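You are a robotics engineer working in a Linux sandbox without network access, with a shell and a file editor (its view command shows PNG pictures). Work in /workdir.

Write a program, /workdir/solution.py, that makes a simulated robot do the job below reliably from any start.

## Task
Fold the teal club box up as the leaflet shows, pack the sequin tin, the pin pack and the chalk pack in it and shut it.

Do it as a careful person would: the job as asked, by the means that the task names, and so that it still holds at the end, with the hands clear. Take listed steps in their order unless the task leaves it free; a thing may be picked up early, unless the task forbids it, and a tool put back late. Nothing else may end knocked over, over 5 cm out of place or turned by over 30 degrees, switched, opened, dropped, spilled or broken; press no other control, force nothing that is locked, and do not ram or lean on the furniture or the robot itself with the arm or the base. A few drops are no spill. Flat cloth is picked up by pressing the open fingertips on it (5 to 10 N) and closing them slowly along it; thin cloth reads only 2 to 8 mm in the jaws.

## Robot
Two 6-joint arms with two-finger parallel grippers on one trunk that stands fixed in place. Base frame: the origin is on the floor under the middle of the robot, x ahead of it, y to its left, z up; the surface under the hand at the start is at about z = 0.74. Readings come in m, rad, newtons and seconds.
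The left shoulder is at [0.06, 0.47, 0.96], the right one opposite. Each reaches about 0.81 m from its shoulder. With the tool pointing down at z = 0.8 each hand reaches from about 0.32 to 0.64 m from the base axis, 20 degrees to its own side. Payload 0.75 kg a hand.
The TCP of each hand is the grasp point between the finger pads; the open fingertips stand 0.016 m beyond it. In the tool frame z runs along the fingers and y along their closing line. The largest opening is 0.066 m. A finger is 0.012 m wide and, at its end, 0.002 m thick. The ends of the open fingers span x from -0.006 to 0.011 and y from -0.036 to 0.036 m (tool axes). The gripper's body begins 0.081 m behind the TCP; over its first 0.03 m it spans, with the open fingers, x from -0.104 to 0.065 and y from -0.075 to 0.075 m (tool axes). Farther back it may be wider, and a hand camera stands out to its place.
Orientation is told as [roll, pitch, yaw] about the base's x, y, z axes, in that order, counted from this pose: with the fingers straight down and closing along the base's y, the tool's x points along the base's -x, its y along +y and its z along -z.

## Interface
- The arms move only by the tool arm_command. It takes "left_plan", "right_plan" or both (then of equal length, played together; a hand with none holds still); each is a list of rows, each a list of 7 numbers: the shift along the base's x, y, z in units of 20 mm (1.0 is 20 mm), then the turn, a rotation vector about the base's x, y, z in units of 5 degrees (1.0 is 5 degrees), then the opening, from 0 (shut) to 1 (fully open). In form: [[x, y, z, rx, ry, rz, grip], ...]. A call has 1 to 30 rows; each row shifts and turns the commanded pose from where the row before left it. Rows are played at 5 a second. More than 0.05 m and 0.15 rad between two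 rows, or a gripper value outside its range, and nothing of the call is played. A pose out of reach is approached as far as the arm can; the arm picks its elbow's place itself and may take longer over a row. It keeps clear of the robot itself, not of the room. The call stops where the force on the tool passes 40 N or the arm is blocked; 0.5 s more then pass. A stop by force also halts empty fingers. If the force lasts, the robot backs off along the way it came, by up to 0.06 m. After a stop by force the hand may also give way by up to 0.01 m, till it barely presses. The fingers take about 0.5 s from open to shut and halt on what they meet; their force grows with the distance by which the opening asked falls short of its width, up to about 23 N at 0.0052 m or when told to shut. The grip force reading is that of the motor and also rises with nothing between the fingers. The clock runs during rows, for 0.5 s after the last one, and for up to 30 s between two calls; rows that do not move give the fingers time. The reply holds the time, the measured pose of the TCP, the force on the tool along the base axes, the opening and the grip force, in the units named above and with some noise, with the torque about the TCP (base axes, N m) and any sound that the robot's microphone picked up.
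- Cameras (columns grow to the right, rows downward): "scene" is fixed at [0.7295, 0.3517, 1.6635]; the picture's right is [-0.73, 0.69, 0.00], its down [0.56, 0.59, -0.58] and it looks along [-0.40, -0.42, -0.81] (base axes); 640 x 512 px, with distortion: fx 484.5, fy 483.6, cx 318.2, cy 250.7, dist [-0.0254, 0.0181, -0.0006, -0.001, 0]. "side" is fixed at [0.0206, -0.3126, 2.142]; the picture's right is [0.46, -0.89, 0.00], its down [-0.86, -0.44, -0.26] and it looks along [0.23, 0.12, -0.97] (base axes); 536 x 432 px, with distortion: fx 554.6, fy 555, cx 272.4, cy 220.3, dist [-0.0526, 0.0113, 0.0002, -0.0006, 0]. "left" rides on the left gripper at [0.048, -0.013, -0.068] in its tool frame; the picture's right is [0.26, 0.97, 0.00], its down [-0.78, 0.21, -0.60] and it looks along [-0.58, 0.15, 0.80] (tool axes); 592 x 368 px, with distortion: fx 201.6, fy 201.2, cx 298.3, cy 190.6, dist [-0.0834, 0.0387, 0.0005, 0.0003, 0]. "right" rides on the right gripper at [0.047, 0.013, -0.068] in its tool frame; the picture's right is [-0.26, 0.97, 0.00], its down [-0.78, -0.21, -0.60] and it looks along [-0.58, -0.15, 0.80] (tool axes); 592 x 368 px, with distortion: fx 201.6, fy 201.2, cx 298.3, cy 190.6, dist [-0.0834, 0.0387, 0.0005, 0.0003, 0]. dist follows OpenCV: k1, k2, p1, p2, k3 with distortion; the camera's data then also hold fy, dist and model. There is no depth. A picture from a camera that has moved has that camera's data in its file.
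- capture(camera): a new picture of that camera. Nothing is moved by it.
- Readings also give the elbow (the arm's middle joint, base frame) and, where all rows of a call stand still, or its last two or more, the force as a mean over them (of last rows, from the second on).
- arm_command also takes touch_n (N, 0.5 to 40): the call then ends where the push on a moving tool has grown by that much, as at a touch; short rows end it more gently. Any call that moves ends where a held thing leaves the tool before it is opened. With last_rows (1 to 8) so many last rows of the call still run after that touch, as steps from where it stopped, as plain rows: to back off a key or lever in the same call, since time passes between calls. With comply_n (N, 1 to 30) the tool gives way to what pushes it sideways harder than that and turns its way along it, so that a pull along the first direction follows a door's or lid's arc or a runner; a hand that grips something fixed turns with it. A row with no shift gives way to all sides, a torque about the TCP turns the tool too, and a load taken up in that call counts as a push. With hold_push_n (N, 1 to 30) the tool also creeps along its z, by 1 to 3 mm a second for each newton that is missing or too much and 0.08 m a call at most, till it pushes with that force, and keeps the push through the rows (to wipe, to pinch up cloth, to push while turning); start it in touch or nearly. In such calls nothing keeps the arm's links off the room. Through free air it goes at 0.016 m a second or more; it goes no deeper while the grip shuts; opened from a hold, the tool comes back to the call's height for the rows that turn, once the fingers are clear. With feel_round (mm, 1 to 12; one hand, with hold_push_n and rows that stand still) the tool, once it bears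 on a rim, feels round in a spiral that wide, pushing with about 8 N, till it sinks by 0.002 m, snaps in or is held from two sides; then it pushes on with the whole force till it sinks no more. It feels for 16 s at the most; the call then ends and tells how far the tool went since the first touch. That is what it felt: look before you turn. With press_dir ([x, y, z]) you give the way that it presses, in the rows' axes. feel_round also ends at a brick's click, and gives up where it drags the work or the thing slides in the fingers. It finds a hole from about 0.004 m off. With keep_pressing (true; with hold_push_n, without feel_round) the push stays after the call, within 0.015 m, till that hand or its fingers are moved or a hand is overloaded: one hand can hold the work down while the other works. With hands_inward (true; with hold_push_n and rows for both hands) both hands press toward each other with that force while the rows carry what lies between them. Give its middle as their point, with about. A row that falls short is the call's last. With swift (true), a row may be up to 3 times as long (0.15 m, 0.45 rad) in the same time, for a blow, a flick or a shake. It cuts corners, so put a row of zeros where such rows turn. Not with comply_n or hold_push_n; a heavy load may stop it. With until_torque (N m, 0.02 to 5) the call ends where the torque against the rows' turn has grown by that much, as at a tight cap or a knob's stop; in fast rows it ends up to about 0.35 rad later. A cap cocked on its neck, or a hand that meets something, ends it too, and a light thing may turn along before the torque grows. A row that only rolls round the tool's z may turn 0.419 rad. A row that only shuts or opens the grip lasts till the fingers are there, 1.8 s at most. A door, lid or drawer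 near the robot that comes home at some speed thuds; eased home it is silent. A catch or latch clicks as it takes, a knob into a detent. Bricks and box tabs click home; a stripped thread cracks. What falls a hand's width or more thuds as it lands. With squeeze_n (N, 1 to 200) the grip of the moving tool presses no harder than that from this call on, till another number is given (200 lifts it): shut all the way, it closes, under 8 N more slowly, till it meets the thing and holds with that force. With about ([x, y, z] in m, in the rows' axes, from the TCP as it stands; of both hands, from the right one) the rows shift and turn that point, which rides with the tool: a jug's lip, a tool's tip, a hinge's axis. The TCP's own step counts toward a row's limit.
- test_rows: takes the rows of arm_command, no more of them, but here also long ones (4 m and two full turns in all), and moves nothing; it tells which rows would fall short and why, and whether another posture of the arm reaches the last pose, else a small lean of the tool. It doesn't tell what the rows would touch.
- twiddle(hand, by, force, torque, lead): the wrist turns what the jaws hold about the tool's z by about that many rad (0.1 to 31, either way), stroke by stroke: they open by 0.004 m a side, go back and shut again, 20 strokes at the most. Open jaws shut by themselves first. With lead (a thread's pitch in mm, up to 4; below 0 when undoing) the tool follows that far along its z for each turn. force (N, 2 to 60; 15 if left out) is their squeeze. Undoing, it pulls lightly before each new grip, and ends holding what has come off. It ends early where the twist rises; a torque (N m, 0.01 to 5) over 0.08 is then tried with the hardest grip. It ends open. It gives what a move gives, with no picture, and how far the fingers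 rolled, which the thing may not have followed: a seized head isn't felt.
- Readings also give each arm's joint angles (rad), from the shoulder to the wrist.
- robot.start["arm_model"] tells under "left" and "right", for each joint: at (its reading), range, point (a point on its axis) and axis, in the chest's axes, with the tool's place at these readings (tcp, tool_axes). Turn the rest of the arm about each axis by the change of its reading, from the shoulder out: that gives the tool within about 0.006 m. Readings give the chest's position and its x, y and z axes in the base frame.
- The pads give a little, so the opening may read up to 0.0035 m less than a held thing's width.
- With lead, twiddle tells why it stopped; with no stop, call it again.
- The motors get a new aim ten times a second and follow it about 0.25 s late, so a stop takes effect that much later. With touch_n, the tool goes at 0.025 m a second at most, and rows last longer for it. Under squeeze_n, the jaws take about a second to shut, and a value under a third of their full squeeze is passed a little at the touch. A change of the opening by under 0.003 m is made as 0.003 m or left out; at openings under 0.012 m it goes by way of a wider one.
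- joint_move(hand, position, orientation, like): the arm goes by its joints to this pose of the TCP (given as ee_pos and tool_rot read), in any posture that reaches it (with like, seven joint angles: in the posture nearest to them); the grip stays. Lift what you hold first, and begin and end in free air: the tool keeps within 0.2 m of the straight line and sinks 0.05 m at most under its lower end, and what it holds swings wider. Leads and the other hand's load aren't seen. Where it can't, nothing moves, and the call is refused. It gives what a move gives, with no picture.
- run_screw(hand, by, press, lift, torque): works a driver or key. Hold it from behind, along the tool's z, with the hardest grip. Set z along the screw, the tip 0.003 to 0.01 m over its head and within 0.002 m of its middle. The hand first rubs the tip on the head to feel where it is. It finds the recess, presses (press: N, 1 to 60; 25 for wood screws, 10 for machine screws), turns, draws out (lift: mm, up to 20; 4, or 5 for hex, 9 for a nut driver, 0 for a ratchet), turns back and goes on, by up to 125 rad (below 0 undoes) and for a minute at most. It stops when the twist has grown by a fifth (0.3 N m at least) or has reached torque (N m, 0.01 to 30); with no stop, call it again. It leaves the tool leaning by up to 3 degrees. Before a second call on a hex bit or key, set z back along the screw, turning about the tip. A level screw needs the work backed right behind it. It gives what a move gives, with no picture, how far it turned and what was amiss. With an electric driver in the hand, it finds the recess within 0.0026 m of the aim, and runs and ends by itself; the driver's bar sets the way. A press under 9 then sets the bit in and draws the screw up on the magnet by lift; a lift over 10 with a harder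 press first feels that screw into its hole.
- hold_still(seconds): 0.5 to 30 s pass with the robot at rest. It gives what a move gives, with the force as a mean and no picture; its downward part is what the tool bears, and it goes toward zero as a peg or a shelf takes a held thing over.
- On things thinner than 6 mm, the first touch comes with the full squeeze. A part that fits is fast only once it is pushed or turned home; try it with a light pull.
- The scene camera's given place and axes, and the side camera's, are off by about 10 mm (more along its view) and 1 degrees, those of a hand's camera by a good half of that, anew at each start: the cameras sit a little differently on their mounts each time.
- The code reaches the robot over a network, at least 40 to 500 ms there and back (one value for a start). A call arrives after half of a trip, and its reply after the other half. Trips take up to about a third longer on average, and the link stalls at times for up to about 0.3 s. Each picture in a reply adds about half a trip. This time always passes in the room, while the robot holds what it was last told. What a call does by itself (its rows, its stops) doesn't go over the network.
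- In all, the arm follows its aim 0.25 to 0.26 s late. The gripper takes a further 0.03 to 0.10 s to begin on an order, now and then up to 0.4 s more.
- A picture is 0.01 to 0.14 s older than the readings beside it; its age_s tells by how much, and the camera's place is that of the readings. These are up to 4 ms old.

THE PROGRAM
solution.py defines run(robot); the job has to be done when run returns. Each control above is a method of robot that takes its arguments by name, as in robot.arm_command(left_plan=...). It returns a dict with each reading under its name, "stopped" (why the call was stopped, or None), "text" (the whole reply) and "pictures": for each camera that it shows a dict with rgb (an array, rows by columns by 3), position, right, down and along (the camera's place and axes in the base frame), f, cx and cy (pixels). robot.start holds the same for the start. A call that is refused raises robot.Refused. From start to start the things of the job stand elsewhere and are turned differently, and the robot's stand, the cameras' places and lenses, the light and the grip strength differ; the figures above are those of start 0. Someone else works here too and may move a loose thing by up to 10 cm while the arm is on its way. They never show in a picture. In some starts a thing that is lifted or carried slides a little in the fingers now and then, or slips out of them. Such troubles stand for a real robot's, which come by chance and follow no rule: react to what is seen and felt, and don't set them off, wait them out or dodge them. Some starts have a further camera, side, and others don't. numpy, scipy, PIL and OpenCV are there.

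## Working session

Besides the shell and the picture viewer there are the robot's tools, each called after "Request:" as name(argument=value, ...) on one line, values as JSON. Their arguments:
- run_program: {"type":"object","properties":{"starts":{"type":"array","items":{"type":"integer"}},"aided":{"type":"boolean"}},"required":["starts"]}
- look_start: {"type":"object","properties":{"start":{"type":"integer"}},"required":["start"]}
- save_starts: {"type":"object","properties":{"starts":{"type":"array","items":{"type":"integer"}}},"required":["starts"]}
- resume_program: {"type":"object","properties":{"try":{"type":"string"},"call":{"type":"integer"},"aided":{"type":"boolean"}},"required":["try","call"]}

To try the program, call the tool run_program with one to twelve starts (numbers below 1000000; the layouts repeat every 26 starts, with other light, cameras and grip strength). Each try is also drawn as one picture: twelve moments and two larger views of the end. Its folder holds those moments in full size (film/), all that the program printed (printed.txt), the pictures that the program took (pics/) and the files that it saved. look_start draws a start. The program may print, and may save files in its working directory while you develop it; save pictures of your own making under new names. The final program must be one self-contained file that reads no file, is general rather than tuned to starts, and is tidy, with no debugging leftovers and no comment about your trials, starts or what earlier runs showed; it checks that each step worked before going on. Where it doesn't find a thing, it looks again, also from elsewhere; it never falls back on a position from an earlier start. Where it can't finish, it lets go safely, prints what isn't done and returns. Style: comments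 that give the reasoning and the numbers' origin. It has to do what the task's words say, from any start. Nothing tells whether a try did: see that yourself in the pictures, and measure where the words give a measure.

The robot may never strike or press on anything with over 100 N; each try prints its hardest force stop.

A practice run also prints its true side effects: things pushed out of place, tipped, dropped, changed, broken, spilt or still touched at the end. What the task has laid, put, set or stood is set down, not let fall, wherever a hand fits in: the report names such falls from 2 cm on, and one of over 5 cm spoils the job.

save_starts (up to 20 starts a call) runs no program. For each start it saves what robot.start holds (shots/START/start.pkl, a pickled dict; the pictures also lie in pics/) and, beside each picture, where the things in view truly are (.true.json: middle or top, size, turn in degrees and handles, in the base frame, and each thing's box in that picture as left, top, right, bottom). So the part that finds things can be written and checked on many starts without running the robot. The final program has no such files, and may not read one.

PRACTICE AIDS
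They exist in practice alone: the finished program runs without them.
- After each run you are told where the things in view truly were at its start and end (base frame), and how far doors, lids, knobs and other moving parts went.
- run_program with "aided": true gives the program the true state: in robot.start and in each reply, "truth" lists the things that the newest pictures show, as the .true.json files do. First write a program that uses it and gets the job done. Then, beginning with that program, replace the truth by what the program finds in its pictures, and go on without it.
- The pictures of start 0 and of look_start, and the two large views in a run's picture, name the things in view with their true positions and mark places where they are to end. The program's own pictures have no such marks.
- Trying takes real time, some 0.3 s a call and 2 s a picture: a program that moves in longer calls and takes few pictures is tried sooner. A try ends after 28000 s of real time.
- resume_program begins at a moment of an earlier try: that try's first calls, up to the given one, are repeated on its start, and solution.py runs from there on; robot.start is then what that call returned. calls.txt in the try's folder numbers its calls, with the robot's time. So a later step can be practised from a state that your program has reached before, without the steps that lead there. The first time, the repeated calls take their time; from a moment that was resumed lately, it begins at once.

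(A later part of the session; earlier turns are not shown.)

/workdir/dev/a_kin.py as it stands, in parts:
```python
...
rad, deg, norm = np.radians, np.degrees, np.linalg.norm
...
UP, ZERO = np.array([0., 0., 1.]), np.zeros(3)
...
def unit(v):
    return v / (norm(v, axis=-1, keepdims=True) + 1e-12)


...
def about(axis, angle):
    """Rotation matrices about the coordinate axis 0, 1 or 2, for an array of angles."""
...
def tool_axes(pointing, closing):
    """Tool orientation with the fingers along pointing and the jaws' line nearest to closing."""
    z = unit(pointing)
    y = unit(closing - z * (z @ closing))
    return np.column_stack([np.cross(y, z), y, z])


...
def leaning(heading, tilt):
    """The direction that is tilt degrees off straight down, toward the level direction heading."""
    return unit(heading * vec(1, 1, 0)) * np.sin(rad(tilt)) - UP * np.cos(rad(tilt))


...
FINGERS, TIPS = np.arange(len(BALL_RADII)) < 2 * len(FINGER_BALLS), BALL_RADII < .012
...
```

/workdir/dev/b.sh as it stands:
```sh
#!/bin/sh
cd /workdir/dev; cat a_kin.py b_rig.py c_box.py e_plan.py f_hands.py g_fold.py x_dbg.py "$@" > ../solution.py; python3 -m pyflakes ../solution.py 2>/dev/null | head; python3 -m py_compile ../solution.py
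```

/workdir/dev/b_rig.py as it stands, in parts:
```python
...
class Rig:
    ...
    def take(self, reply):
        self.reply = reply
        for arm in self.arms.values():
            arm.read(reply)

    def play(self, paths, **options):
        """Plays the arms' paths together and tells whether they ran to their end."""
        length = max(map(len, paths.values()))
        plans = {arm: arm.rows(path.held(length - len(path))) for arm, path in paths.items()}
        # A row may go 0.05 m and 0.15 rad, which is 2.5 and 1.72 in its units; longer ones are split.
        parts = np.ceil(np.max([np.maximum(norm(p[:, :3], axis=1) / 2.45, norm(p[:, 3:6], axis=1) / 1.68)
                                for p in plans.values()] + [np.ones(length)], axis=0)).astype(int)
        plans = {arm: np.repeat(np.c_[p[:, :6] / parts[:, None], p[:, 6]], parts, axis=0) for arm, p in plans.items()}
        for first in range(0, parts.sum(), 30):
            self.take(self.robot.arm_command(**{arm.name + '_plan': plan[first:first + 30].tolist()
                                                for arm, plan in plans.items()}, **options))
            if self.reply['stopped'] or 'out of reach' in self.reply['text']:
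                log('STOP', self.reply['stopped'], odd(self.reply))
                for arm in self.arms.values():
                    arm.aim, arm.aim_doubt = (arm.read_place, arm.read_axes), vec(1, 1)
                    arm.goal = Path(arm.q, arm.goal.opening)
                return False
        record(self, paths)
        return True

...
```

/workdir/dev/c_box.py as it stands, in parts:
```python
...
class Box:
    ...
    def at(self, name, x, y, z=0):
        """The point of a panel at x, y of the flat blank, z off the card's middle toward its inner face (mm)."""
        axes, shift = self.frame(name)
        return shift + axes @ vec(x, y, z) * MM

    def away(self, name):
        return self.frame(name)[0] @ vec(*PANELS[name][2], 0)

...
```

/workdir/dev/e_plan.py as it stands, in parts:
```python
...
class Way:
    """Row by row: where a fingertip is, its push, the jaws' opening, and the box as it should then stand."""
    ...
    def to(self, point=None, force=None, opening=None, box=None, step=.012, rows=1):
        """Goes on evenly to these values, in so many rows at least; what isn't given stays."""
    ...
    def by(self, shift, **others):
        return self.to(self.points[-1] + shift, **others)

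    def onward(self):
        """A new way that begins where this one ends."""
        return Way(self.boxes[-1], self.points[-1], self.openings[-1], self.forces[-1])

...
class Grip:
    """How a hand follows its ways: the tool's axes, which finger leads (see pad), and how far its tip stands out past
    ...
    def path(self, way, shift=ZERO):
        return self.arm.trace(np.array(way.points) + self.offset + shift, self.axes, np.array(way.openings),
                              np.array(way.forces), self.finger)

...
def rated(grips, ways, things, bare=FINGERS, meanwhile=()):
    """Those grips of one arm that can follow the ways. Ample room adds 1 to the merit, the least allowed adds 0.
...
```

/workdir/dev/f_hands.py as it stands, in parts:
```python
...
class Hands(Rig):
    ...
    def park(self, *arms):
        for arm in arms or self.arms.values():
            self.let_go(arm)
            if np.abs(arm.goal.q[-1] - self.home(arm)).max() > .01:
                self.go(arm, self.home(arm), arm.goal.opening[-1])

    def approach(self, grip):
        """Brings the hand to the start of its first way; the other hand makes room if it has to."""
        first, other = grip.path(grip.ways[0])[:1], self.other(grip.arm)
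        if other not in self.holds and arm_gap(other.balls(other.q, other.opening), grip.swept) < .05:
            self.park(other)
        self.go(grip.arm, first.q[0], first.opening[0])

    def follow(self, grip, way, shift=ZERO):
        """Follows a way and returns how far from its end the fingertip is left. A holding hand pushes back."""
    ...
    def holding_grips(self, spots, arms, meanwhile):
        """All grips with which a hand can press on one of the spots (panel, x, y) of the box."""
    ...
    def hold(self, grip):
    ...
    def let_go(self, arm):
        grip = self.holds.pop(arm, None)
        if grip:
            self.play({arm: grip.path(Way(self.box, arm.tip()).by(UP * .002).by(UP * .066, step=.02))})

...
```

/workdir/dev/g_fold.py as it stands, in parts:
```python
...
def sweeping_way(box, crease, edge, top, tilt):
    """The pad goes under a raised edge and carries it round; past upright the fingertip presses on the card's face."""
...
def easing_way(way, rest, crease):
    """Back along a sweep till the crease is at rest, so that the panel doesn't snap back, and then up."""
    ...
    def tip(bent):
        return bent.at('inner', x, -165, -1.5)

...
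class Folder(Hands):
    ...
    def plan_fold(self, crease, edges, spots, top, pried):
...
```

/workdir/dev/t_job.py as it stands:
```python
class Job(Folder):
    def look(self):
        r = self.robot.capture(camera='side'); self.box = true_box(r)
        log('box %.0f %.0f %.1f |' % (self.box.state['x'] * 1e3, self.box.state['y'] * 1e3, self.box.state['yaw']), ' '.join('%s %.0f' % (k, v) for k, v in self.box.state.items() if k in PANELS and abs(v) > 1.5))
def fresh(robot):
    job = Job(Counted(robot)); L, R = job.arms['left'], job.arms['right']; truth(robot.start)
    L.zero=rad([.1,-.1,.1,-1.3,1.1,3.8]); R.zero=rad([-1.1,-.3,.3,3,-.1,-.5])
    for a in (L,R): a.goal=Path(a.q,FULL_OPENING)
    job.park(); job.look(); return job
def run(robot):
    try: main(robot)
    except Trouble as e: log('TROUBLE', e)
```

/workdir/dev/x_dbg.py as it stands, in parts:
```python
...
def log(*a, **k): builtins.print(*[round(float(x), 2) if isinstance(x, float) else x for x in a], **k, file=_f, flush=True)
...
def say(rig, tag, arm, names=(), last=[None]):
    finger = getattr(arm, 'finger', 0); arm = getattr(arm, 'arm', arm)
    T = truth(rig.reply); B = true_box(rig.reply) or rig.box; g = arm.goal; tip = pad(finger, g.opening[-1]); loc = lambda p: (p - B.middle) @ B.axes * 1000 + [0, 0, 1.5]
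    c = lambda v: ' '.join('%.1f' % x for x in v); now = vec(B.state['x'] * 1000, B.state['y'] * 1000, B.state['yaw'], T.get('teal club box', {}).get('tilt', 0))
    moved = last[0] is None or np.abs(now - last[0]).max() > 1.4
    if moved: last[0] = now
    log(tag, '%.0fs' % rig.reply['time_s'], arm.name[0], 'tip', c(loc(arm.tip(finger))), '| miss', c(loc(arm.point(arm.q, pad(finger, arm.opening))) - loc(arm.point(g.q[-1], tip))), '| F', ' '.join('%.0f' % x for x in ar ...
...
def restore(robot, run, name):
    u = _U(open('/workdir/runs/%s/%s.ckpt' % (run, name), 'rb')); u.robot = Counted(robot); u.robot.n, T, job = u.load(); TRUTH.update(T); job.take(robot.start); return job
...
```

```bash
cd /workdir; cat runs/029_start23/out.txt
```

```text
pair 20 634 2.0 right 1.0 1.0 71.04
slide 186s r tip -30.1 -31.9 1.7 | miss -2.0 -0.9 -1.3 | F 2 -1 10 |  | box 401.4 -67.2 -5.2 0.0
slide 186s l tip -49.0 171.4 3.3 | miss 5.8 4.2 0.3 | F 6 3 11 | 
box 401 -68 -5.0 | right side 80 left side 82 left front ear -7 left back ear -7
pair 20 652 2.0 right 1.0 1.0 76.06
slide 196s r tip -30.3 -30.7 1.9 | miss -2.3 -0.1 -1.2 | F -5 -0 8 | 
slide 196s l tip -47.1 171.5 3.6 | miss 5.2 3.6 0.5 | F 6 1 7 | 
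box 401 -67 -4.1 | right side 80 left side 82 left front ear -7 left back ear -7
pair 20 653 2.0 right 1.0 1.0 76.04
slide 206s r tip -28.9 -30.8 1.8 | miss -1.0 0.1 -1.2 | F -5 -0 11 |  | box 400.4 -66.6 -3.8 0.0
slide 206s l tip -45.1 170.7 3.5 | miss 4.4 2.7 0.5 | F 4 1 7 | 
box 400 -67 -3.8 | right side 80 left side 82 left front ear -7 left back ear -7
=== mark p2 call 82 207s
pair 6 1422 1.53 left 0.59 1.0 41.41
hold 213s r tip 36.2 -0.9 1.6 | miss 1.4 -0.8 -1.4 | F 2 1 20 | 
ear 0 226s l tip 118.4 113.5 30.6 | miss 0.9 0.0 -0.4 | F 1 -1 1 | -0.9 80.3
ear 7 228s l tip 84.3 117.7 14.9 | miss -0.3 -2.6 3.0 | F 4 -2 -2 | 8.0 80.3
ear 53 230s l tip 60.3 105.1 15.9 | miss 1.4 -0.8 3.9 | F 4 -1 -2 | 55.3 84.8
ear 99 232s l tip 47.2 77.3 11.0 | miss -3.7 -1.1 -1.0 | F -3 3 1 | 105.4 79.6
ear 138 234s l tip 59.4 57.5 10.8 | miss 0.8 2.2 -1.2 | F -4 3 1 | 140.8 76.0
box 400 -67 -3.8 | right side 75 right back ear 79 left side 82 left front ear -7 left back ear -7
pair 13 1848 1.67 left 0.37 1.0 42.87
ear -7 247s l tip -127.0 109.7 30.2 | miss -2.8 1.2 -1.1 | F -2 2 2 | -7.3 82.3
ear 0 249s l tip -90.3 122.8 11.3 | miss -0.4 2.4 -0.7 | F -2 1 1 | 3.4 82.3
ear 46 251s l tip -62.5 110.2 11.9 | miss -1.4 1.1 -0.1 | F -3 2 1 | 47.4 85.5
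ear 92 253s l tip -51.5 83.9 10.9 | miss -1.2 0.8 -1.1 | F -2 3 1 | 94.6 82.2
ear 138 255s l tip -61.9 55.7 9.6 | miss -4.1 0.2 -2.5 | F -1 2 1 | 143.5 79.0
box 400 -67 -3.8 | right side 75 right back ear 79 left side 79 left front ear -7 left back ear 81
pair 12 681 1.79 right 1.0 0.9 42.37
hold 273s l tip 0.1 1.2 2.7 | miss 0.5 1.2 -0.3 | F -0 -0 22 | 
ear 0 279s r tip 120.4 -113.3 30.0 | miss 1.6 -0.1 -0.5 | F 0 -1 0 | -0.9 74.8
ear 7 281s r tip 85.6 -117.3 13.6 | miss 0.6 3.2 1.6 | F 3 2 -1 | 10.4 74.8
ear 53 283s r tip 60.8 -103.8 13.4 | miss 0.9 2.7 1.5 | F 3 1 -2 | 53.8 82.1
ear 99 285s r tip 49.7 -77.6 10.5 | miss -2.1 1.7 -1.5 | F -2 -3 1 | 100.0 80.5
ear 138 287s r tip 59.1 -57.0 9.6 | miss 0.1 -1.1 -2.4 | F -2 -3 2 | 136.1 76.4
box 401 -67 -3.6 | right side 75 right front ear 77 right back ear 79 left side 79 left front ear -7 left back ear 81
pair 4 632 1.16 right 0.62 1.0 48.18
hold 301s l tip -0.9 105.6 2.7 | miss -1.1 0.8 -0.3 | F -0 1 22 | 
ear -7 312s r tip -117.3 -110.7 30.0 | miss -0.3 1.1 -0.9 | F -0 -0 1 | -7.3 78.7
ear 0 314s r tip -91.1 -122.0 10.4 | miss 0.9 -1.2 -1.6 | F -2 -2 0 | 0.4 78.7
ear 46 316s r tip -64.1 -112.4 10.1 | miss -0.3 -0.3 -1.9 | F -2 -3 1 | 35.5 78.8
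ear 92 318s r tip -48.4 -97.1 10.3 | miss 2.0 -1.9 -1.6 | F -2 -4 0 | 80.6 85.6
ear 138 320s r tip -44.9 -67.9 10.6 | miss 0.2 -0.1 -1.4 | F -1 -4 1 | 150.3 79.8
box 400 -66 -3.8 | right side 75 right front ear 77 right back ear 79 left side 72 left front ear 84 left back ear 81
=== mark ears call 129 326s
pair 2 513 1.21 right 1.0 0.21 40.19
hold 334s l tip -1.9 55.8 2.3 | miss -1.4 0.1 -0.7 | F 0 -0 22 | 
touch 345s r tip -3.3 -180.2 0.9 | miss -2.9 2.1 1.0 | F -2 -14 2 | -0.0
lift 347s r tip -3.5 -178.4 16.1 | miss -2.3 3.2 0.5 | F -1 -13 -0 | 1.8
lift 349s r tip -10.5 -150.6 38.0 | miss -9.3 26.4 4.2 | F 0 -0 -1 | 0.3
lift 351s r tip -10.7 -149.3 44.6 | miss -9.5 24.3 1.9 | F 0 0 -1 | 0.3
touch 362s r tip -1.3 -180.1 0.6 | miss -1.0 2.2 0.6 | F -2 -14 0 | 0.3
lift 364s r tip -1.9 -178.8 14.9 | miss -0.9 2.5 -0.8 | F -1 -13 -0 | 2.4
lift 366s r tip -2.2 -171.4 34.3 | miss -1.0 5.6 0.4 | F -2 -10 2 | 6.2
lift 367s r tip -2.0 -166.2 42.4 | miss -0.9 7.3 -0.3 | F 0 -8 2 | 7.9
off 369s r tip 1.0 -188.5 42.3 | miss 2.2 2.0 -0.4 | F 1 1 -1 | 0.1
dwell 385s r tip 0.3 -58.4 84.2 | miss 1.2 2.1 -1.6 | F -1 -3 1 | 91.8
box 401 -67 -3.6 | front 50 top 14 right side 75 right front ear 77 right back ear 79 left side 72 left front ear 84 left back ear 81
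=== mark front call 157 388s
pair 2 486 1.71 right 1.0 0.21 51.75
roll 50 15 w50/50 397s r tip 1.8 -163.2 78.1 | miss 1.6 0.7 -1.5 | F 0 0 0 | 50.0 13.6 1.4 76.7 84.2 75.1 72.5
roll 42 15 w50/50 398s r tip 2.7 -141.5 60.4 | miss 2.8 -3.5 -2.0 | F -1 -3 2 | 53.7 15.6 2.3 76.9 84.2 75.1 72.5
roll 61 15 w50/50 400s r tip -0.7 -111.7 76.0 | miss -0.6 3.1 -1.5 | F -1 -2 1 | 70.2 15.4 2.3 83.2 84.2 74.9 72.5
roll 80 15 w50/50 401s r tip -0.8 -85.2 81.9 | miss -0.6 2.8 -2.3 | F -1 -3 -0 | 83.8 16.3 2.6 87.7 87.4 74.9 72.5
roll 90 21 w50/50 403s r tip -4.7 -62.5 81.7 | miss -4.6 8.2 -1.5 | F -0 -5 2 | 93.0 22.4 5.7 100.8 99.3 74.9 72.6
roll 90 49 w50/50 404s r tip -4.4 -50.2 72.7 | miss -4.3 7.2 -2.4 | F -2 -4 6 | 95.1 36.8 11.8 109.5 108.3 74.8 73.0
roll 90 76 w50/50 406s r tip -4.3 -44.0 62.3 | miss -4.2 5.0 0.2 | F -3 -4 12 | 95.1 51.9 16.5 116.4 116.6 77.3 77.1
roll 90 104 w44/45 408s r tip -4.1 -42.9 58.0 | miss -3.9 4.4 11.1 | F -11 -12 26 | 95.0 49.9 27.1 118.7 118.7 79.0 78.9
STOP stopped in row 4 (right hand): the force on the tool passed its limit at 44 N (the readings are from after the stop); the commanded pose is now the measured one ['stops so far: 1, the hardest at 44 N', 'stopped in row 4 (right hand): the force on the tool passed its limit at 44 N (the readings are from after the stop); the commanded pose is now the measured one']
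TROUBLE the right hand was stopped
```

View /workdir/runs/029_start23/film.png

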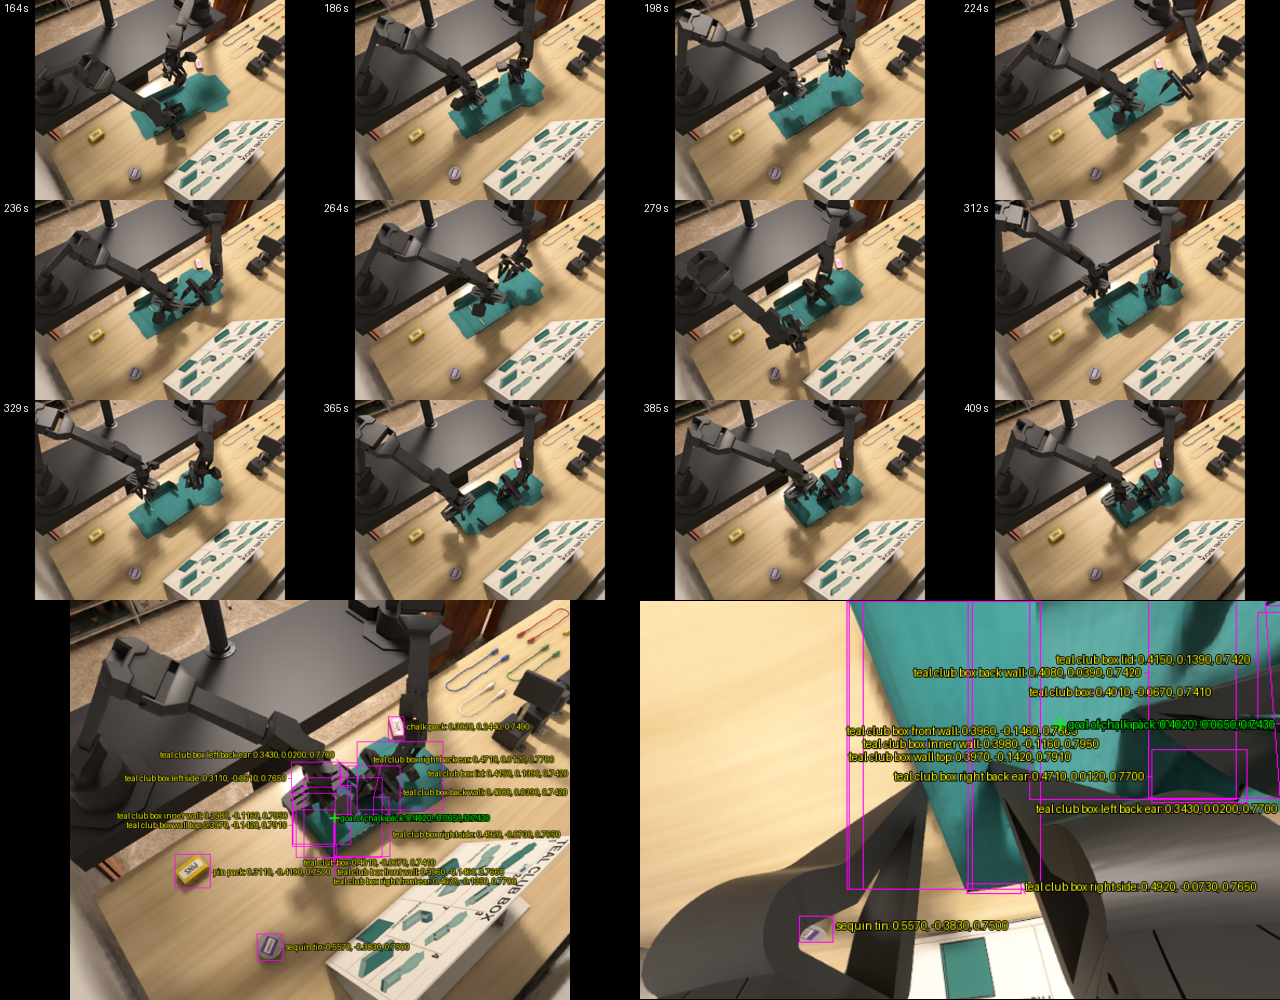

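```bash
cd /workdir/dev; cat > t6.py <<'E'
def main(robot):
    job = restore(robot,'027_start23','side2')
    for side,sign,tests in (('right',1,((0,10),(0,28))),('left',-1,((10,3),(22,3)))):
        crease=side+' side'
        worker,holder=job.plan_fold(crease,[(crease, 134.5 * sign, y) for y in (-55, -28, 0, 28, 55)],[('base', x * sign, y) for x in (-45, -10) for y in (-50, -25, 0, 25, 50)],148,40)
        edge=(crease,134.5*sign,float(((worker.ways[2].points[0]-job.box.middle)@job.box.axes)[1]*1000))
        job.let_go(worker.arm); job.hold(holder)
        for extra,dwell in tests:
            sweep=sweeping_way(job.box,crease,edge,146,8); ease=easing_way(sweep,85,crease)
            worker.ways=[sweep,ease]; job.approach(worker)
            sweep.to(force=sweep.forces[-1]+unit(sweep.forces[-1])*extra,rows=4)
            job.follow(worker,sweep); job.take(job.robot.hold_still(seconds=dwell)); say(job,'dwell %s %s'%(extra,dwell),worker,[crease,side+' front ear'])
            job.follow(worker,ease); job.look()
    job.take(job.robot.hold_still(seconds=20)); job.look()
E
./b.sh t_job.py t6.py
```

```text
(no output)
```

Request:
resume_program(try="027_start23", call=62, aided=true)

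```text
start 23: the program ran to its end; ended at 327 s after 35 calls; force stops 0; side effects: club box is still touched; picture: runs/030_start23/film.png
truly, at the start (base frame, m): teal club box middle [0.392, -0.147, 0.741], turned -6.0 degrees; sequin tin middle [0.557, -0.383, 0.75], turned -59.0 degrees; teal club box inside top [0.392, -0.145, 0.743], turned -6.0 degrees; pin pack middle [0.311, -0.419, 0.75], turned -86.0 degrees; chalk pack middle [0.303, 0.243, 0.749], turned -34.0 degrees; teal club box left lid wing middle [0.313, 0.071, 0.741], turned to 0.0 degrees (shut 90.0, open 0.0); teal club box left back ear middle [0.293, -0.031, 0.741], turned to 0.0 degrees (shut 90.0, open 0.0); teal club box lid middle [0.413, 0.058, 0.741], turned to 0.0 degrees (shut 90.0, open 0.0); teal club box back wall middle [0.403, -0.042, 0.741], turned to -0.0 degrees (shut 90.0, open 0.0); teal club box inner wall middle [0.376, -0.306, 0.741], turned to 0.0 degrees (shut 90.0, open 0.0); teal club box left side middle [0.282, -0.136, 0.741], turned to 0.0 degrees (shut 90.0, open 0.0); teal club box lid flap middle [0.423, 0.154, 0.741], turned to 0.0 degrees (shut 90.0, open 0.0); teal club box wall top middle [0.378, -0.28, 0.741], turned to -0.0 degrees (shut 90.0, open 0.0); teal club box front wall middle [0.381, -0.252, 0.741], turned to -0.0 degrees (shut 90.0, open 0.0); teal club box right front ear middle [0.491, -0.265, 0.741], turned to -0.0 degrees (shut 90.0, open 0.0); teal club box right lid wing middle [0.513, 0.051, 0.741], turned to 0.0 degrees (shut 90.0, open 0.0)
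truly, at the end (base frame, m): teal club box middle [0.419, -0.065, 0.741], turned -10.0 degrees; sequin tin middle [0.557, -0.383, 0.75], turned -59.0 degrees; teal club box inside top [0.42, -0.063, 0.743], turned -10.0 degrees; pin pack middle [0.311, -0.419, 0.75], turned -86.0 degrees; chalk pack middle [0.303, 0.243, 0.749], turned -34.0 degrees; teal club box right side middle [0.507, -0.081, 0.766], turned to 83.4 degrees (shut 90.0, open 0.0); teal club box front wall middle [0.401, -0.169, 0.742], turned to 0.0 degrees (shut 90.0, open 0.0); teal club box left side middle [0.336, -0.05, 0.766], turned to 95.4 degrees (shut 90.0, open 0.0); teal club box back wall middle [0.438, 0.039, 0.741], turned to 0.0 degrees (shut 90.0, open 0.0); teal club box left back ear middle [0.336, 0.05, 0.767], turned to -42.3 degrees (shut 90.0, open 0.0); teal club box right front ear middle [0.489, -0.187, 0.765], turned to -0.8 degrees (shut 90.0, open 0.0); teal club box wall top middle [0.396, -0.196, 0.742], turned to -0.0 degrees (shut 90.0, open 0.0); teal club box right back ear middle [0.526, 0.022, 0.765], turned to -0.9 degrees (shut 90.0, open 0.0); teal club box left front ear middle [0.299, -0.145, 0.767], turned to -42.3 degrees (shut 90.0, open 0.0); teal club box inner wall middle [0.391, -0.223, 0.742], turned to -0.0 degrees (shut 90.0, open 0.0); teal club box left lid wing middle [0.358, 0.159, 0.742], turned to 0.1 degrees (shut 90.0, open 0.0)
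truly, parts that move: teal club box left lid wing turns from 90 (shut) to 0 (open) degrees: 0 at the start, 0 to 0.1 on the way, 0.1 at the end; teal club box left back ear turns from 90 (shut) to 0 (open) degrees: 0 at the start, -78.1 to 0 on the way, -42.3 at the end; teal club box lid turns from 90 (shut) to 0 (open) degrees: 0 at the start, 0 to 0 on the way, -0 at the end; teal club box back wall turns from 90 (shut) to 0 (open) degrees: -0 at the start, -0 to -0 on the way, 0 at the end; teal club box inner wall turns from 90 (shut) to 0 (open) degrees: 0 at the start, 0 to 0 on the way, -0 at the end; teal club box left side turns from 90 (shut) to 0 (open) degrees: 0 at the start, 0 to 160.7 on the way, 95.4 at the end; teal club box lid flap turns from 90 (shut) to 0 (open) degrees: 0 at the start, 0 to 0 on the way, 0 at the end; teal club box wall top turns from 90 (shut) to 0 (open) degrees: -0 at the start, -0 to -0 on the way, -0 at the end
```

```bash
cd /workdir; cat runs/030_start23/out.txt
```

```text
pair 2 771 -0.11 right 0.48 0.25 41.03
hold 183s l tip -44.6 0.9 3.3 | miss 0.4 0.9 0.4 | F -1 0 23 |  | box 419.2 -65.2 -9.9 0.0
dwell 0 10 206s r tip 59.3 -51.0 26.6 | miss -0.1 3.9 4.9 | F 3 0 6 | 139.3 -10.0
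box 419 -65 -9.9 | right side 83 left side 82 left front ear -7 left back ear -7
dwell 0 28 248s r tip 57.8 -51.1 27.2 | miss -1.4 3.9 5.5 | F 2 1 8 | 139.9 -11.3
box 419 -65 -9.9 | right side 83 left side 82 left front ear -7 left back ear -7
pair 14 1733 0.45 left 1.0 0.73 31.21
hold 269s r tip 7.7 -1.0 0.9 | miss -2.3 -1.0 -2.1 | F -0 -1 24 | 
dwell 10 3 285s l tip -56.8 62.0 17.5 | miss 2.4 7.0 -4.1 | F -9 2 8 | 155.2 -59.8
box 419 -65 -9.9 | right side 83 left side 91 left front ear -29 left back ear -29
dwell 22 3 302s l tip -55.1 62.7 14.5 | miss 4.5 8.0 -7.2 | F -13 -2 17 | 160.7 -78.1
box 419 -65 -10.3 | right side 83 left side 95 left front ear -42 left back ear -42
box 419 -65 -10.1 | right side 83 left side 95 left front ear -42 left back ear -42
```

```bash
cd /workdir/dev
cat > t6.py <<'E'
def main(robot):
    job = restore(robot,'027_start23','side2'); L, R = job.arms['left'], job.arms['right']; box=job.box
    job.park()
    h=max(job.holding_grips([('lid',0,200)],[L],()),key=lambda g:g.merit); job.hold(h)
    p=box.at('base',0,-45,1.5); fw=box.away('back'); sx=box.away('right side')
    for tilt,roll,op in ((0,0,0),(15,0,0),(15,180,0),(35,0,0),(35,180,0),(15,90,0),(35,90,0),(35,45,0),(35,135,0),(8,90,.03),(3,0,.03)):
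        ax=tool_axes(leaning(fw,tilt),-sx)@about(2,rad(roll)); f=0
        if op: f=1 if ax[2,1]<0 else -1
        g=Grip(R,ax,f); down=Way(box,p+UP*.06,op).to(p+UP*.004)
        if not rated([g],[down],[],TIPS): log('no',tilt,roll); continue
        job.approach(g); job.play({R:g.path(down)}); w=down.onward().by(-UP*.004).to(force=-UP*14,rows=3); job.play({R:g.path(w)})
        out=[]
        for d in (1,-1):
            w=w.onward().to(p+sx*.03*d,step=.006); job.play({R:g.path(w)})
            out+=[(R.force@box.axes).round(1),((g.tip()-w.points[-1])@box.axes*1000).round(1)]
        log(tilt,roll,op,'lowx' if ax[2,0]<-.01 else 'highx' if ax[2,0]>.01 else '',*out,'mu %.2f'%((abs(out[0][0])+abs(out[2][0]))/(out[0][2]+out[2][2])))
        job.play({R:g.path(Way(box,g.tip(),op).by(UP*.06))})
    job.look()
E
./b.sh t_job.py t6.py
```

```text
(no output)
```

Request:
resume_program(try="027_start23", call=62, aided=true)

```text
start 23: the program ran to its end; ended at 320 s after 66 calls; force stops 10, the hardest at 54 N; side effects: none; picture: runs/031_start23/film.png
truly, at the start (base frame, m): teal club box middle [0.392, -0.147, 0.741], turned -6.0 degrees; sequin tin middle [0.557, -0.383, 0.75], turned -59.0 degrees; teal club box inside top [0.392, -0.145, 0.743], turned -6.0 degrees; pin pack middle [0.311, -0.419, 0.75], turned -86.0 degrees; chalk pack middle [0.303, 0.243, 0.749], turned -34.0 degrees; teal club box left lid wing middle [0.313, 0.071, 0.741], turned to 0.0 degrees (shut 90.0, open 0.0); teal club box left back ear middle [0.293, -0.031, 0.741], turned to 0.0 degrees (shut 90.0, open 0.0); teal club box lid middle [0.413, 0.058, 0.741], turned to 0.0 degrees (shut 90.0, open 0.0); teal club box back wall middle [0.403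, -0.042, 0.741], turned to -0.0 degrees (shut 90.0, open 0.0); teal club box inner wall middle [0.376, -0.306, 0.741], turned to 0.0 degrees (shut 90.0, open 0.0); teal club box left side middle [0.282, -0.136, 0.741], turned to 0.0 degrees (shut 90.0, open 0.0); teal club box lid flap middle [0.423, 0.154, 0.741], turned to 0.0 degrees (shut 90.0, open 0.0); teal club box wall top middle [0.378, -0.28, 0.741], turned to -0.0 degrees (shut 90.0, open 0.0); teal club box front wall middle [0.381, -0.252, 0.741], turned to -0.0 degrees (shut 90.0, open 0.0); teal club box right front ear middle [0.491, -0.265, 0.741], turned to -0.0 degrees (shut 90.0, open 0.0); teal club box right lid wing middle [0.513, 0.051, 0.741], turned to 0.0 degrees (shut 90.0, open 0.0)
truly, at the end (base frame, m): teal club box middle [0.454, -0.025, 0.742], turned -15.0 degrees; sequin tin middle [0.557, -0.383, 0.75], turned -59.0 degrees; teal club box inside top [0.454, -0.024, 0.743], turned -15.0 degrees; pin pack middle [0.311, -0.419, 0.75], turned -86.0 degrees; chalk pack middle [0.303, 0.243, 0.749], turned -34.0 degrees; teal club box back wall middle [0.481, 0.077, 0.742], turned to -0.0 degrees (shut 90.0, open 0.0); teal club box lid middle [0.506, 0.174, 0.741], turned to 0.0 degrees (shut 90.0, open 0.0); teal club box left back ear middle [0.39, 0.1, 0.765], turned to -7.2 degrees (shut 90.0, open 0.0); teal club box left lid wing middle [0.41, 0.203, 0.742], turned to 0.1 degrees (shut 90.0, open 0.0); teal club box front wall middle [0.427, -0.128, 0.741], turned to 0.0 degrees (shut 90.0, open 0.0); teal club box wall top middle [0.42, -0.154, 0.742], turned to 0.3 degrees (shut 90.0, open 0.0); teal club box left front ear middle [0.336, -0.105, 0.765], turned to -7.3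 degrees (shut 90.0, open 0.0); teal club box inner wall middle [0.413, -0.18, 0.742], turned to 0.0 degrees (shut 90.0, open 0.0); teal club box right front ear middle [0.515, -0.152, 0.765], turned to -0.9 degrees (shut 90.0, open 0.0); teal club box right back ear middle [0.568, 0.053, 0.765], turned to -0.9 degrees (shut 90.0, open 0.0); teal club box left side middle [0.367, -0.002, 0.765], turned to 82.1 degrees (shut 90.0, open 0.0)
truly, parts that move: teal club box left lid wing turns from 90 (shut) to 0 (open) degrees: 0 at the start, 0 to 0.1 on the way, 0.1 at the end; teal club box left back ear turns from 90 (shut) to 0 (open) degrees: 0 at the start, -7.3 to 0 on the way, -7.2 at the end; teal club box lid turns from 90 (shut) to 0 (open) degrees: 0 at the start, 0 to 0.1 on the way, 0 at the end; teal club box back wall turns from 90 (shut) to 0 (open) degrees: -0 at the start, -0.1 to -0 on the way, -0 at the end; teal club box inner wall turns from 90 (shut) to 0 (open) degrees: 0 at the start, 0 to 0 on the way, 0 at the end; teal club box left side turns from 90 (shut) to 0 (open) degrees: 0 at the start, 0 to 82.5 on the way, 82.1 at the end; teal club box lid flap turns from 90 (shut) to 0 (open) degrees: 0 at the start, 0 to 0 on the way, 0 at the end; teal club box wall top turns from 90 (shut) to 0 (open) degrees: -0 at the start, -0 to 0.3 on the way, 0.3 at the end
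```

```bash
cd /workdir; cat runs/031_start23/out.txt
```

```text
hold 181s l tip -0.6 201.2 3.4 | miss 0.1 0.7 0.4 | F -0 -0 22 |  | box 419.4 -65.8 -10.0 0.0
STOP stopped in row 9 (right hand): the force on the tool passed its limit at 48 N (the readings are from after the stop); the commanded pose is now the measured one ['stops so far: 1, the hardest at 48 N', 'stopped in row 9 (right hand): the force on the tool passed its limit at 48 N (the readings are from after the stop); the commanded pose is now the measured one']
0 0 0  [-1.2 -0.8 -2.3] [ -7.1 -10.9 -20.8] [-1.  -0.4 -0.1] [ 1.8 -9.8 29.5] mu -0.92
STOP stopped in row 10 (right hand): the force on the tool passed its limit at 47 N (the readings are from after the stop); the commanded pose is now the measured one ['stops so far: 2, the hardest at 48 N', 'stopped in row 10 (right hand): the force on the tool passed its limit at 47 N (the readings are from after the stop); the commanded pose is now the measured one']
15 0 0 lowx [-0.3  0.1 -1.6] [ -9.3 -13.1 -21.3] [ 0.1 -0.1  2.9] [ 5.5 -4.3 29. ] mu 0.31
STOP stopped in row 11 (right hand): the force on the tool passed its limit at 54 N (the readings are from after the stop); the commanded pose is now the measured one ['stops so far: 3, the hardest at 54 N', 'stopped in row 11 (right hand): the force on the tool passed its limit at 54 N (the readings are from after the stop); the commanded pose is now the measured one']
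15 180 0 highx [-0.1 -0.7 -0.8] [ -8.5 -10.1 -17.2] [-0.   0.1  1.6] [ 6.  -1.8 29.2] mu 0.12
no 35 0
STOP stopped in row 11 (right hand): the force on the tool passed its limit at 45 N (the readings are from after the stop); the commanded pose is now the measured one ['stops so far: 4, the hardest at 54 N', 'stopped in row 11 (right hand): the force on the tool passed its limit at 45 N (the readings are from after the stop); the commanded pose is now the measured one']
35 180 0 highx [ 1.   1.1 -2.1] [ -7.9  -6.7 -19.8] [1.3 1.5 0. ] [ 4.8  3.  29.3] mu -1.10
STOP stopped in row 10 (right hand): the force on the tool passed its limit at 44 N (the readings are from after the stop); the commanded pose is now the measured one ['stops so far: 5, the hardest at 54 N', 'stopped in row 10 (right hand): the force on the tool passed its limit at 44 N (the readings are from after the stop); the commanded pose is now the measured one']
15 90 0 lowx [ 0.5 -0.1 -1.3] [ -8.6  -9.3 -17.8] [1.  0.4 3.1] [ 4.7 -2.2 29.2] mu 0.83
STOP stopped in row 11 (right hand): the force on the tool passed its limit at 50 N (the readings are from after the stop); the commanded pose is now the measured one ['stops so far: 6, the hardest at 54 N', 'stopped in row 11 (right hand): the force on the tool passed its limit at 50 N (the readings are from after the stop); the commanded pose is now the measured one']
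35 90 0 lowx [ 1.1  1.3 -1.5] [ -7.2  -7.9 -18.8] [0.2 2.  4.4] [ 6.2  0.4 28.8] mu 0.45
STOP stopped in row 11 (right hand): the force on the tool passed its limit at 43 N (the readings are from after the stop); the commanded pose is now the measured one ['stops so far: 7, the hardest at 54 N', 'stopped in row 11 (right hand): the force on the tool passed its limit at 43 N (the readings are from after the stop); the commanded pose is now the measured one']
35 45 0 lowx [-0.7  0.1 -1.9] [ -9.3  -9.8 -20.2] [0.9 1.3 2.4] [ 5.1 -0.8 28.9] mu 3.20
STOP stopped in row 12 (right hand): the force on the tool passed its limit at 42 N (the readings are from after the stop); the commanded pose is now the measured one ['stops so far: 8, the hardest at 54 N', 'stopped in row 12 (right hand): the force on the tool passed its limit at 42 N (the readings are from after the stop); the commanded pose is now the measured one']
35 135 0 lowx [-0.3  0.4 -1.7] [ -7.   -6.7 -16.1] [0.5 0.6 3.6] [ 6.3  3.1 29.2] mu 0.42
STOP stopped in row 11 (right hand): the force on the tool passed its limit at 48 N (the readings are from after the stop); the commanded pose is now the measured one ['stops so far: 9, the hardest at 54 N', 'stopped in row 11 (right hand): the force on the tool passed its limit at 48 N (the readings are from after the stop); the commanded pose is now the measured one']
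8 90 0.03 lowx [-0.1 -0.2 -1.6] [ -5.6  -9.7 -16.2] [2.  1.4 2.2] [ 7.5 -3.1 29.3] mu 3.50
STOP stopped in row 11 (right hand): the force on the tool passed its limit at 50 N (the readings are from after the stop); the commanded pose is now the measured one ['stops so far: 10, the hardest at 54 N', 'stopped in row 11 (right hand): the force on the tool passed its limit at 50 N (the readings are from after the stop); the commanded pose is now the measured one']
3 0 0.03 lowx [-0.5 -0.8 -0.8] [ -5.8  -9.7 -16.9] [-0.8 -0.2  1.2] [ 6.5 -5.8 29.4] mu 3.25
box 454 -25 -14.7 | right side 80 left side 82 left front ear -7 left back ear -7
```

```bash
cd /workdir/dev; sed -i "s/sx=box.away('right side')/sx=box.axes[:,0]/; s/(35,0,0),//" t6.py; sed -i "s/log('STOP', self.reply\['stopped'\], odd(self.reply))/log('STOP', (self.reply['stopped'] or str(odd(self.reply)))[:110])/" b_rig.py; ./b.sh t_job.py t6.py
```

```text
(no output)
```

Request:
resume_program(try="027_start23", call=62, aided=true)

```text
start 23: the program ran to its end; ended at 323 s after 66 calls; force stops 1, the hardest at 40 N; side effects: club box lid is still touched; picture: runs/032_start23/film.png
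truly, at the start (base frame, m): teal club box middle [0.392, -0.147, 0.741], turned -6.0 degrees; sequin tin middle [0.557, -0.383, 0.75], turned -59.0 degrees; teal club box inside top [0.392, -0.145, 0.743], turned -6.0 degrees; pin pack middle [0.311, -0.419, 0.75], turned -86.0 degrees; chalk pack middle [0.303, 0.243, 0.749], turned -34.0 degrees; teal club box left lid wing middle [0.313, 0.071, 0.741], turned to 0.0 degrees (shut 90.0, open 0.0); teal club box left back ear middle [0.293, -0.031, 0.741], turned to 0.0 degrees (shut 90.0, open 0.0); teal club box lid middle [0.413, 0.058, 0.741], turned to 0.0 degrees (shut 90.0, open 0.0); teal club box back wall middle [0.403, -0.042, 0.741], turned to -0.0 degrees (shut 90.0, open 0.0); teal club box inner wall middle [0.376, -0.306, 0.741], turned to 0.0 degrees (shut 90.0, open 0.0); teal club box left side middle [0.282, -0.136, 0.741], turned to 0.0 degrees (shut 90.0, open 0.0); teal club box lid flap middle [0.423, 0.154, 0.741], turned to 0.0 degrees (shut 90.0, open 0.0); teal club box wall top middle [0.378, -0.28, 0.741], turned to -0.0 degrees (shut 90.0, open 0.0); teal club box front wall middle [0.381, -0.252, 0.741], turned to -0.0 degrees (shut 90.0, open 0.0); teal club box right front ear middle [0.491, -0.265, 0.741], turned to -0.0 degrees (shut 90.0, open 0.0); teal club box right lid wing middle [0.513, 0.051, 0.741], turned to 0.0 degrees (shut 90.0, open 0.0)
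truly, at the end (base frame, m): teal club box middle [0.356, -0.024, 0.742], turned -31.0 degrees; sequin tin middle [0.557, -0.383, 0.75], turned -59.0 degrees; teal club box inside top [0.356, -0.022, 0.743], turned -31.0 degrees; pin pack middle [0.311, -0.419, 0.75], turned -86.0 degrees; chalk pack middle [0.303, 0.243, 0.749], turned -34.0 degrees; teal club box lid middle [0.461, 0.153, 0.741], turned to 0.0 degrees (shut 90.0, open 0.0); teal club box back wall middle [0.41, 0.067, 0.742], turned to -0.0 degrees (shut 90.0, open 0.0); teal club box right front ear middle [0.384, -0.166, 0.763], turned to -1.3 degrees (shut 90.0, open 0.0); teal club box right side middle [0.439, -0.073, 0.763], turned to 64.9 degrees (shut 90.0, open 0.0); teal club box right lid wing middle [0.549, 0.105, 0.742], turned to 0.1 degrees (shut 90.0, open 0.0); teal club box front wall middle [0.302, -0.115, 0.742], turned to 0.0 degrees (shut 90.0, open 0.0); teal club box left lid wing middle [0.376, 0.207, 0.742], turned to 0.1 degrees (shut 90.0, open 0.0); teal club box lid flap middle [0.51, 0.236, 0.742], turned to 0.0 degrees (shut 90.0, open 0.0); teal club box right back ear middle [0.493, 0.017, 0.763], turned to -0.9 degrees (shut 90.0, open 0.0); teal club box wall top middle [0.288, -0.138, 0.742], turned to -0.0 degrees (shut 90.0, open 0.0); teal club box left back ear middle [0.329, 0.114, 0.765], turned to -7.2 degrees (shut 90.0, open 0.0)
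truly, parts that move: teal club box left lid wing turns from 90 (shut) to 0 (open) degrees: 0 at the start, 0 to 0.1 on the way, 0.1 at the end; teal club box left back ear turns from 90 (shut) to 0 (open) degrees: 0 at the start, -7.3 to 0 on the way, -7.2 at the end; teal club box lid turns from 90 (shut) to 0 (open) degrees: 0 at the start, 0 to 0 on the way, 0 at the end; teal club box back wall turns from 90 (shut) to 0 (open) degrees: -0 at the start, -0 to -0 on the way, -0 at the end; teal club box inner wall turns from 90 (shut) to 0 (open) degrees: 0 at the start, 0 to 0 on the way, -0 at the end; teal club box left side turns from 90 (shut) to 0 (open) degrees: 0 at the start, 0 to 82.5 on the way, 82.1 at the end; teal club box lid flap turns from 90 (shut) to 0 (open) degrees: 0 at the start, 0 to 0 on the way, 0 at the end; teal club box wall top turns from 90 (shut) to 0 (open) degrees: -0 at the start, -0 to -0 on the way, -0 at the end
```

```bash
cd /workdir; cat runs/032_start23/out.txt
```

```text
hold 181s l tip 0.1 200.8 3.4 | miss 0.1 0.7 0.4 | F -0 -0 23 |  | box 419.5 -65.4 -9.8 0.0
0 0 0  [-16.9 -14.9  31.8] [-24.9   2.3  -0.9] [8.1 3.8 8. ] [16.1 -6.3 -0.5] mu 0.63
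STOP stopped in row 7 (right hand): the force on the tool passed its limit at 40 N (the readings are from after the
15 0 0 lowx [ 2.2  1.4 -0.4] [-27.    1.3  -0.1] [3.6 1.5 1.9] [ 3.2 -5.1 -0.1] mu 3.87
15 180 0 highx [-9.3 -4.6 22.3] [-17.8   5.   -1.1] [5.8 2.  5.3] [10.  -7.6 -0.9] mu 0.55
35 180 0 highx [-9.1 -5.4 23.3] [-17.3   6.4  -1.4] [3.9 1.3 5.5] [11.1 -7.7 -1.1] mu 0.45
15 90 0  [-9.  -5.4 23. ] [-17.6   5.6  -0.7] [5.  0.3 7.4] [11.3 -7.1 -0.6] mu 0.46
35 90 0  [-9.6 -7.4 22.6] [-17.1   5.1  -1.2] [ 5.3 -0.3  8.3] [12.3 -7.9 -0.6] mu 0.48
35 45 0 lowx [-9.  -6.5 23.1] [-17.5   6.6  -1.1] [4.1 2.  6.7] [11.2 -7.3 -0.5] mu 0.44
35 135 0 highx [-9.7 -5.  22.4] [-18.5   6.1  -1.6] [4.1 0.3 7.6] [ 9.4 -7.4 -1.3] mu 0.46
8 90 0.03  [-10.4  -5.5  22.3] [-20.3   7.1  -0.6] [5.  0.2 7.3] [10.8 -6.  -0.5] mu 0.52
3 0 0.03 lowx [-9.7 -5.7 23.1] [-21.1   7.6  -0.4] [3.6 2.1 7.6] [10.  -4.9 -0.4] mu 0.43
box 356 -24 -30.7 | right side 65 left side 82 left front ear -7 left back ear -7
```

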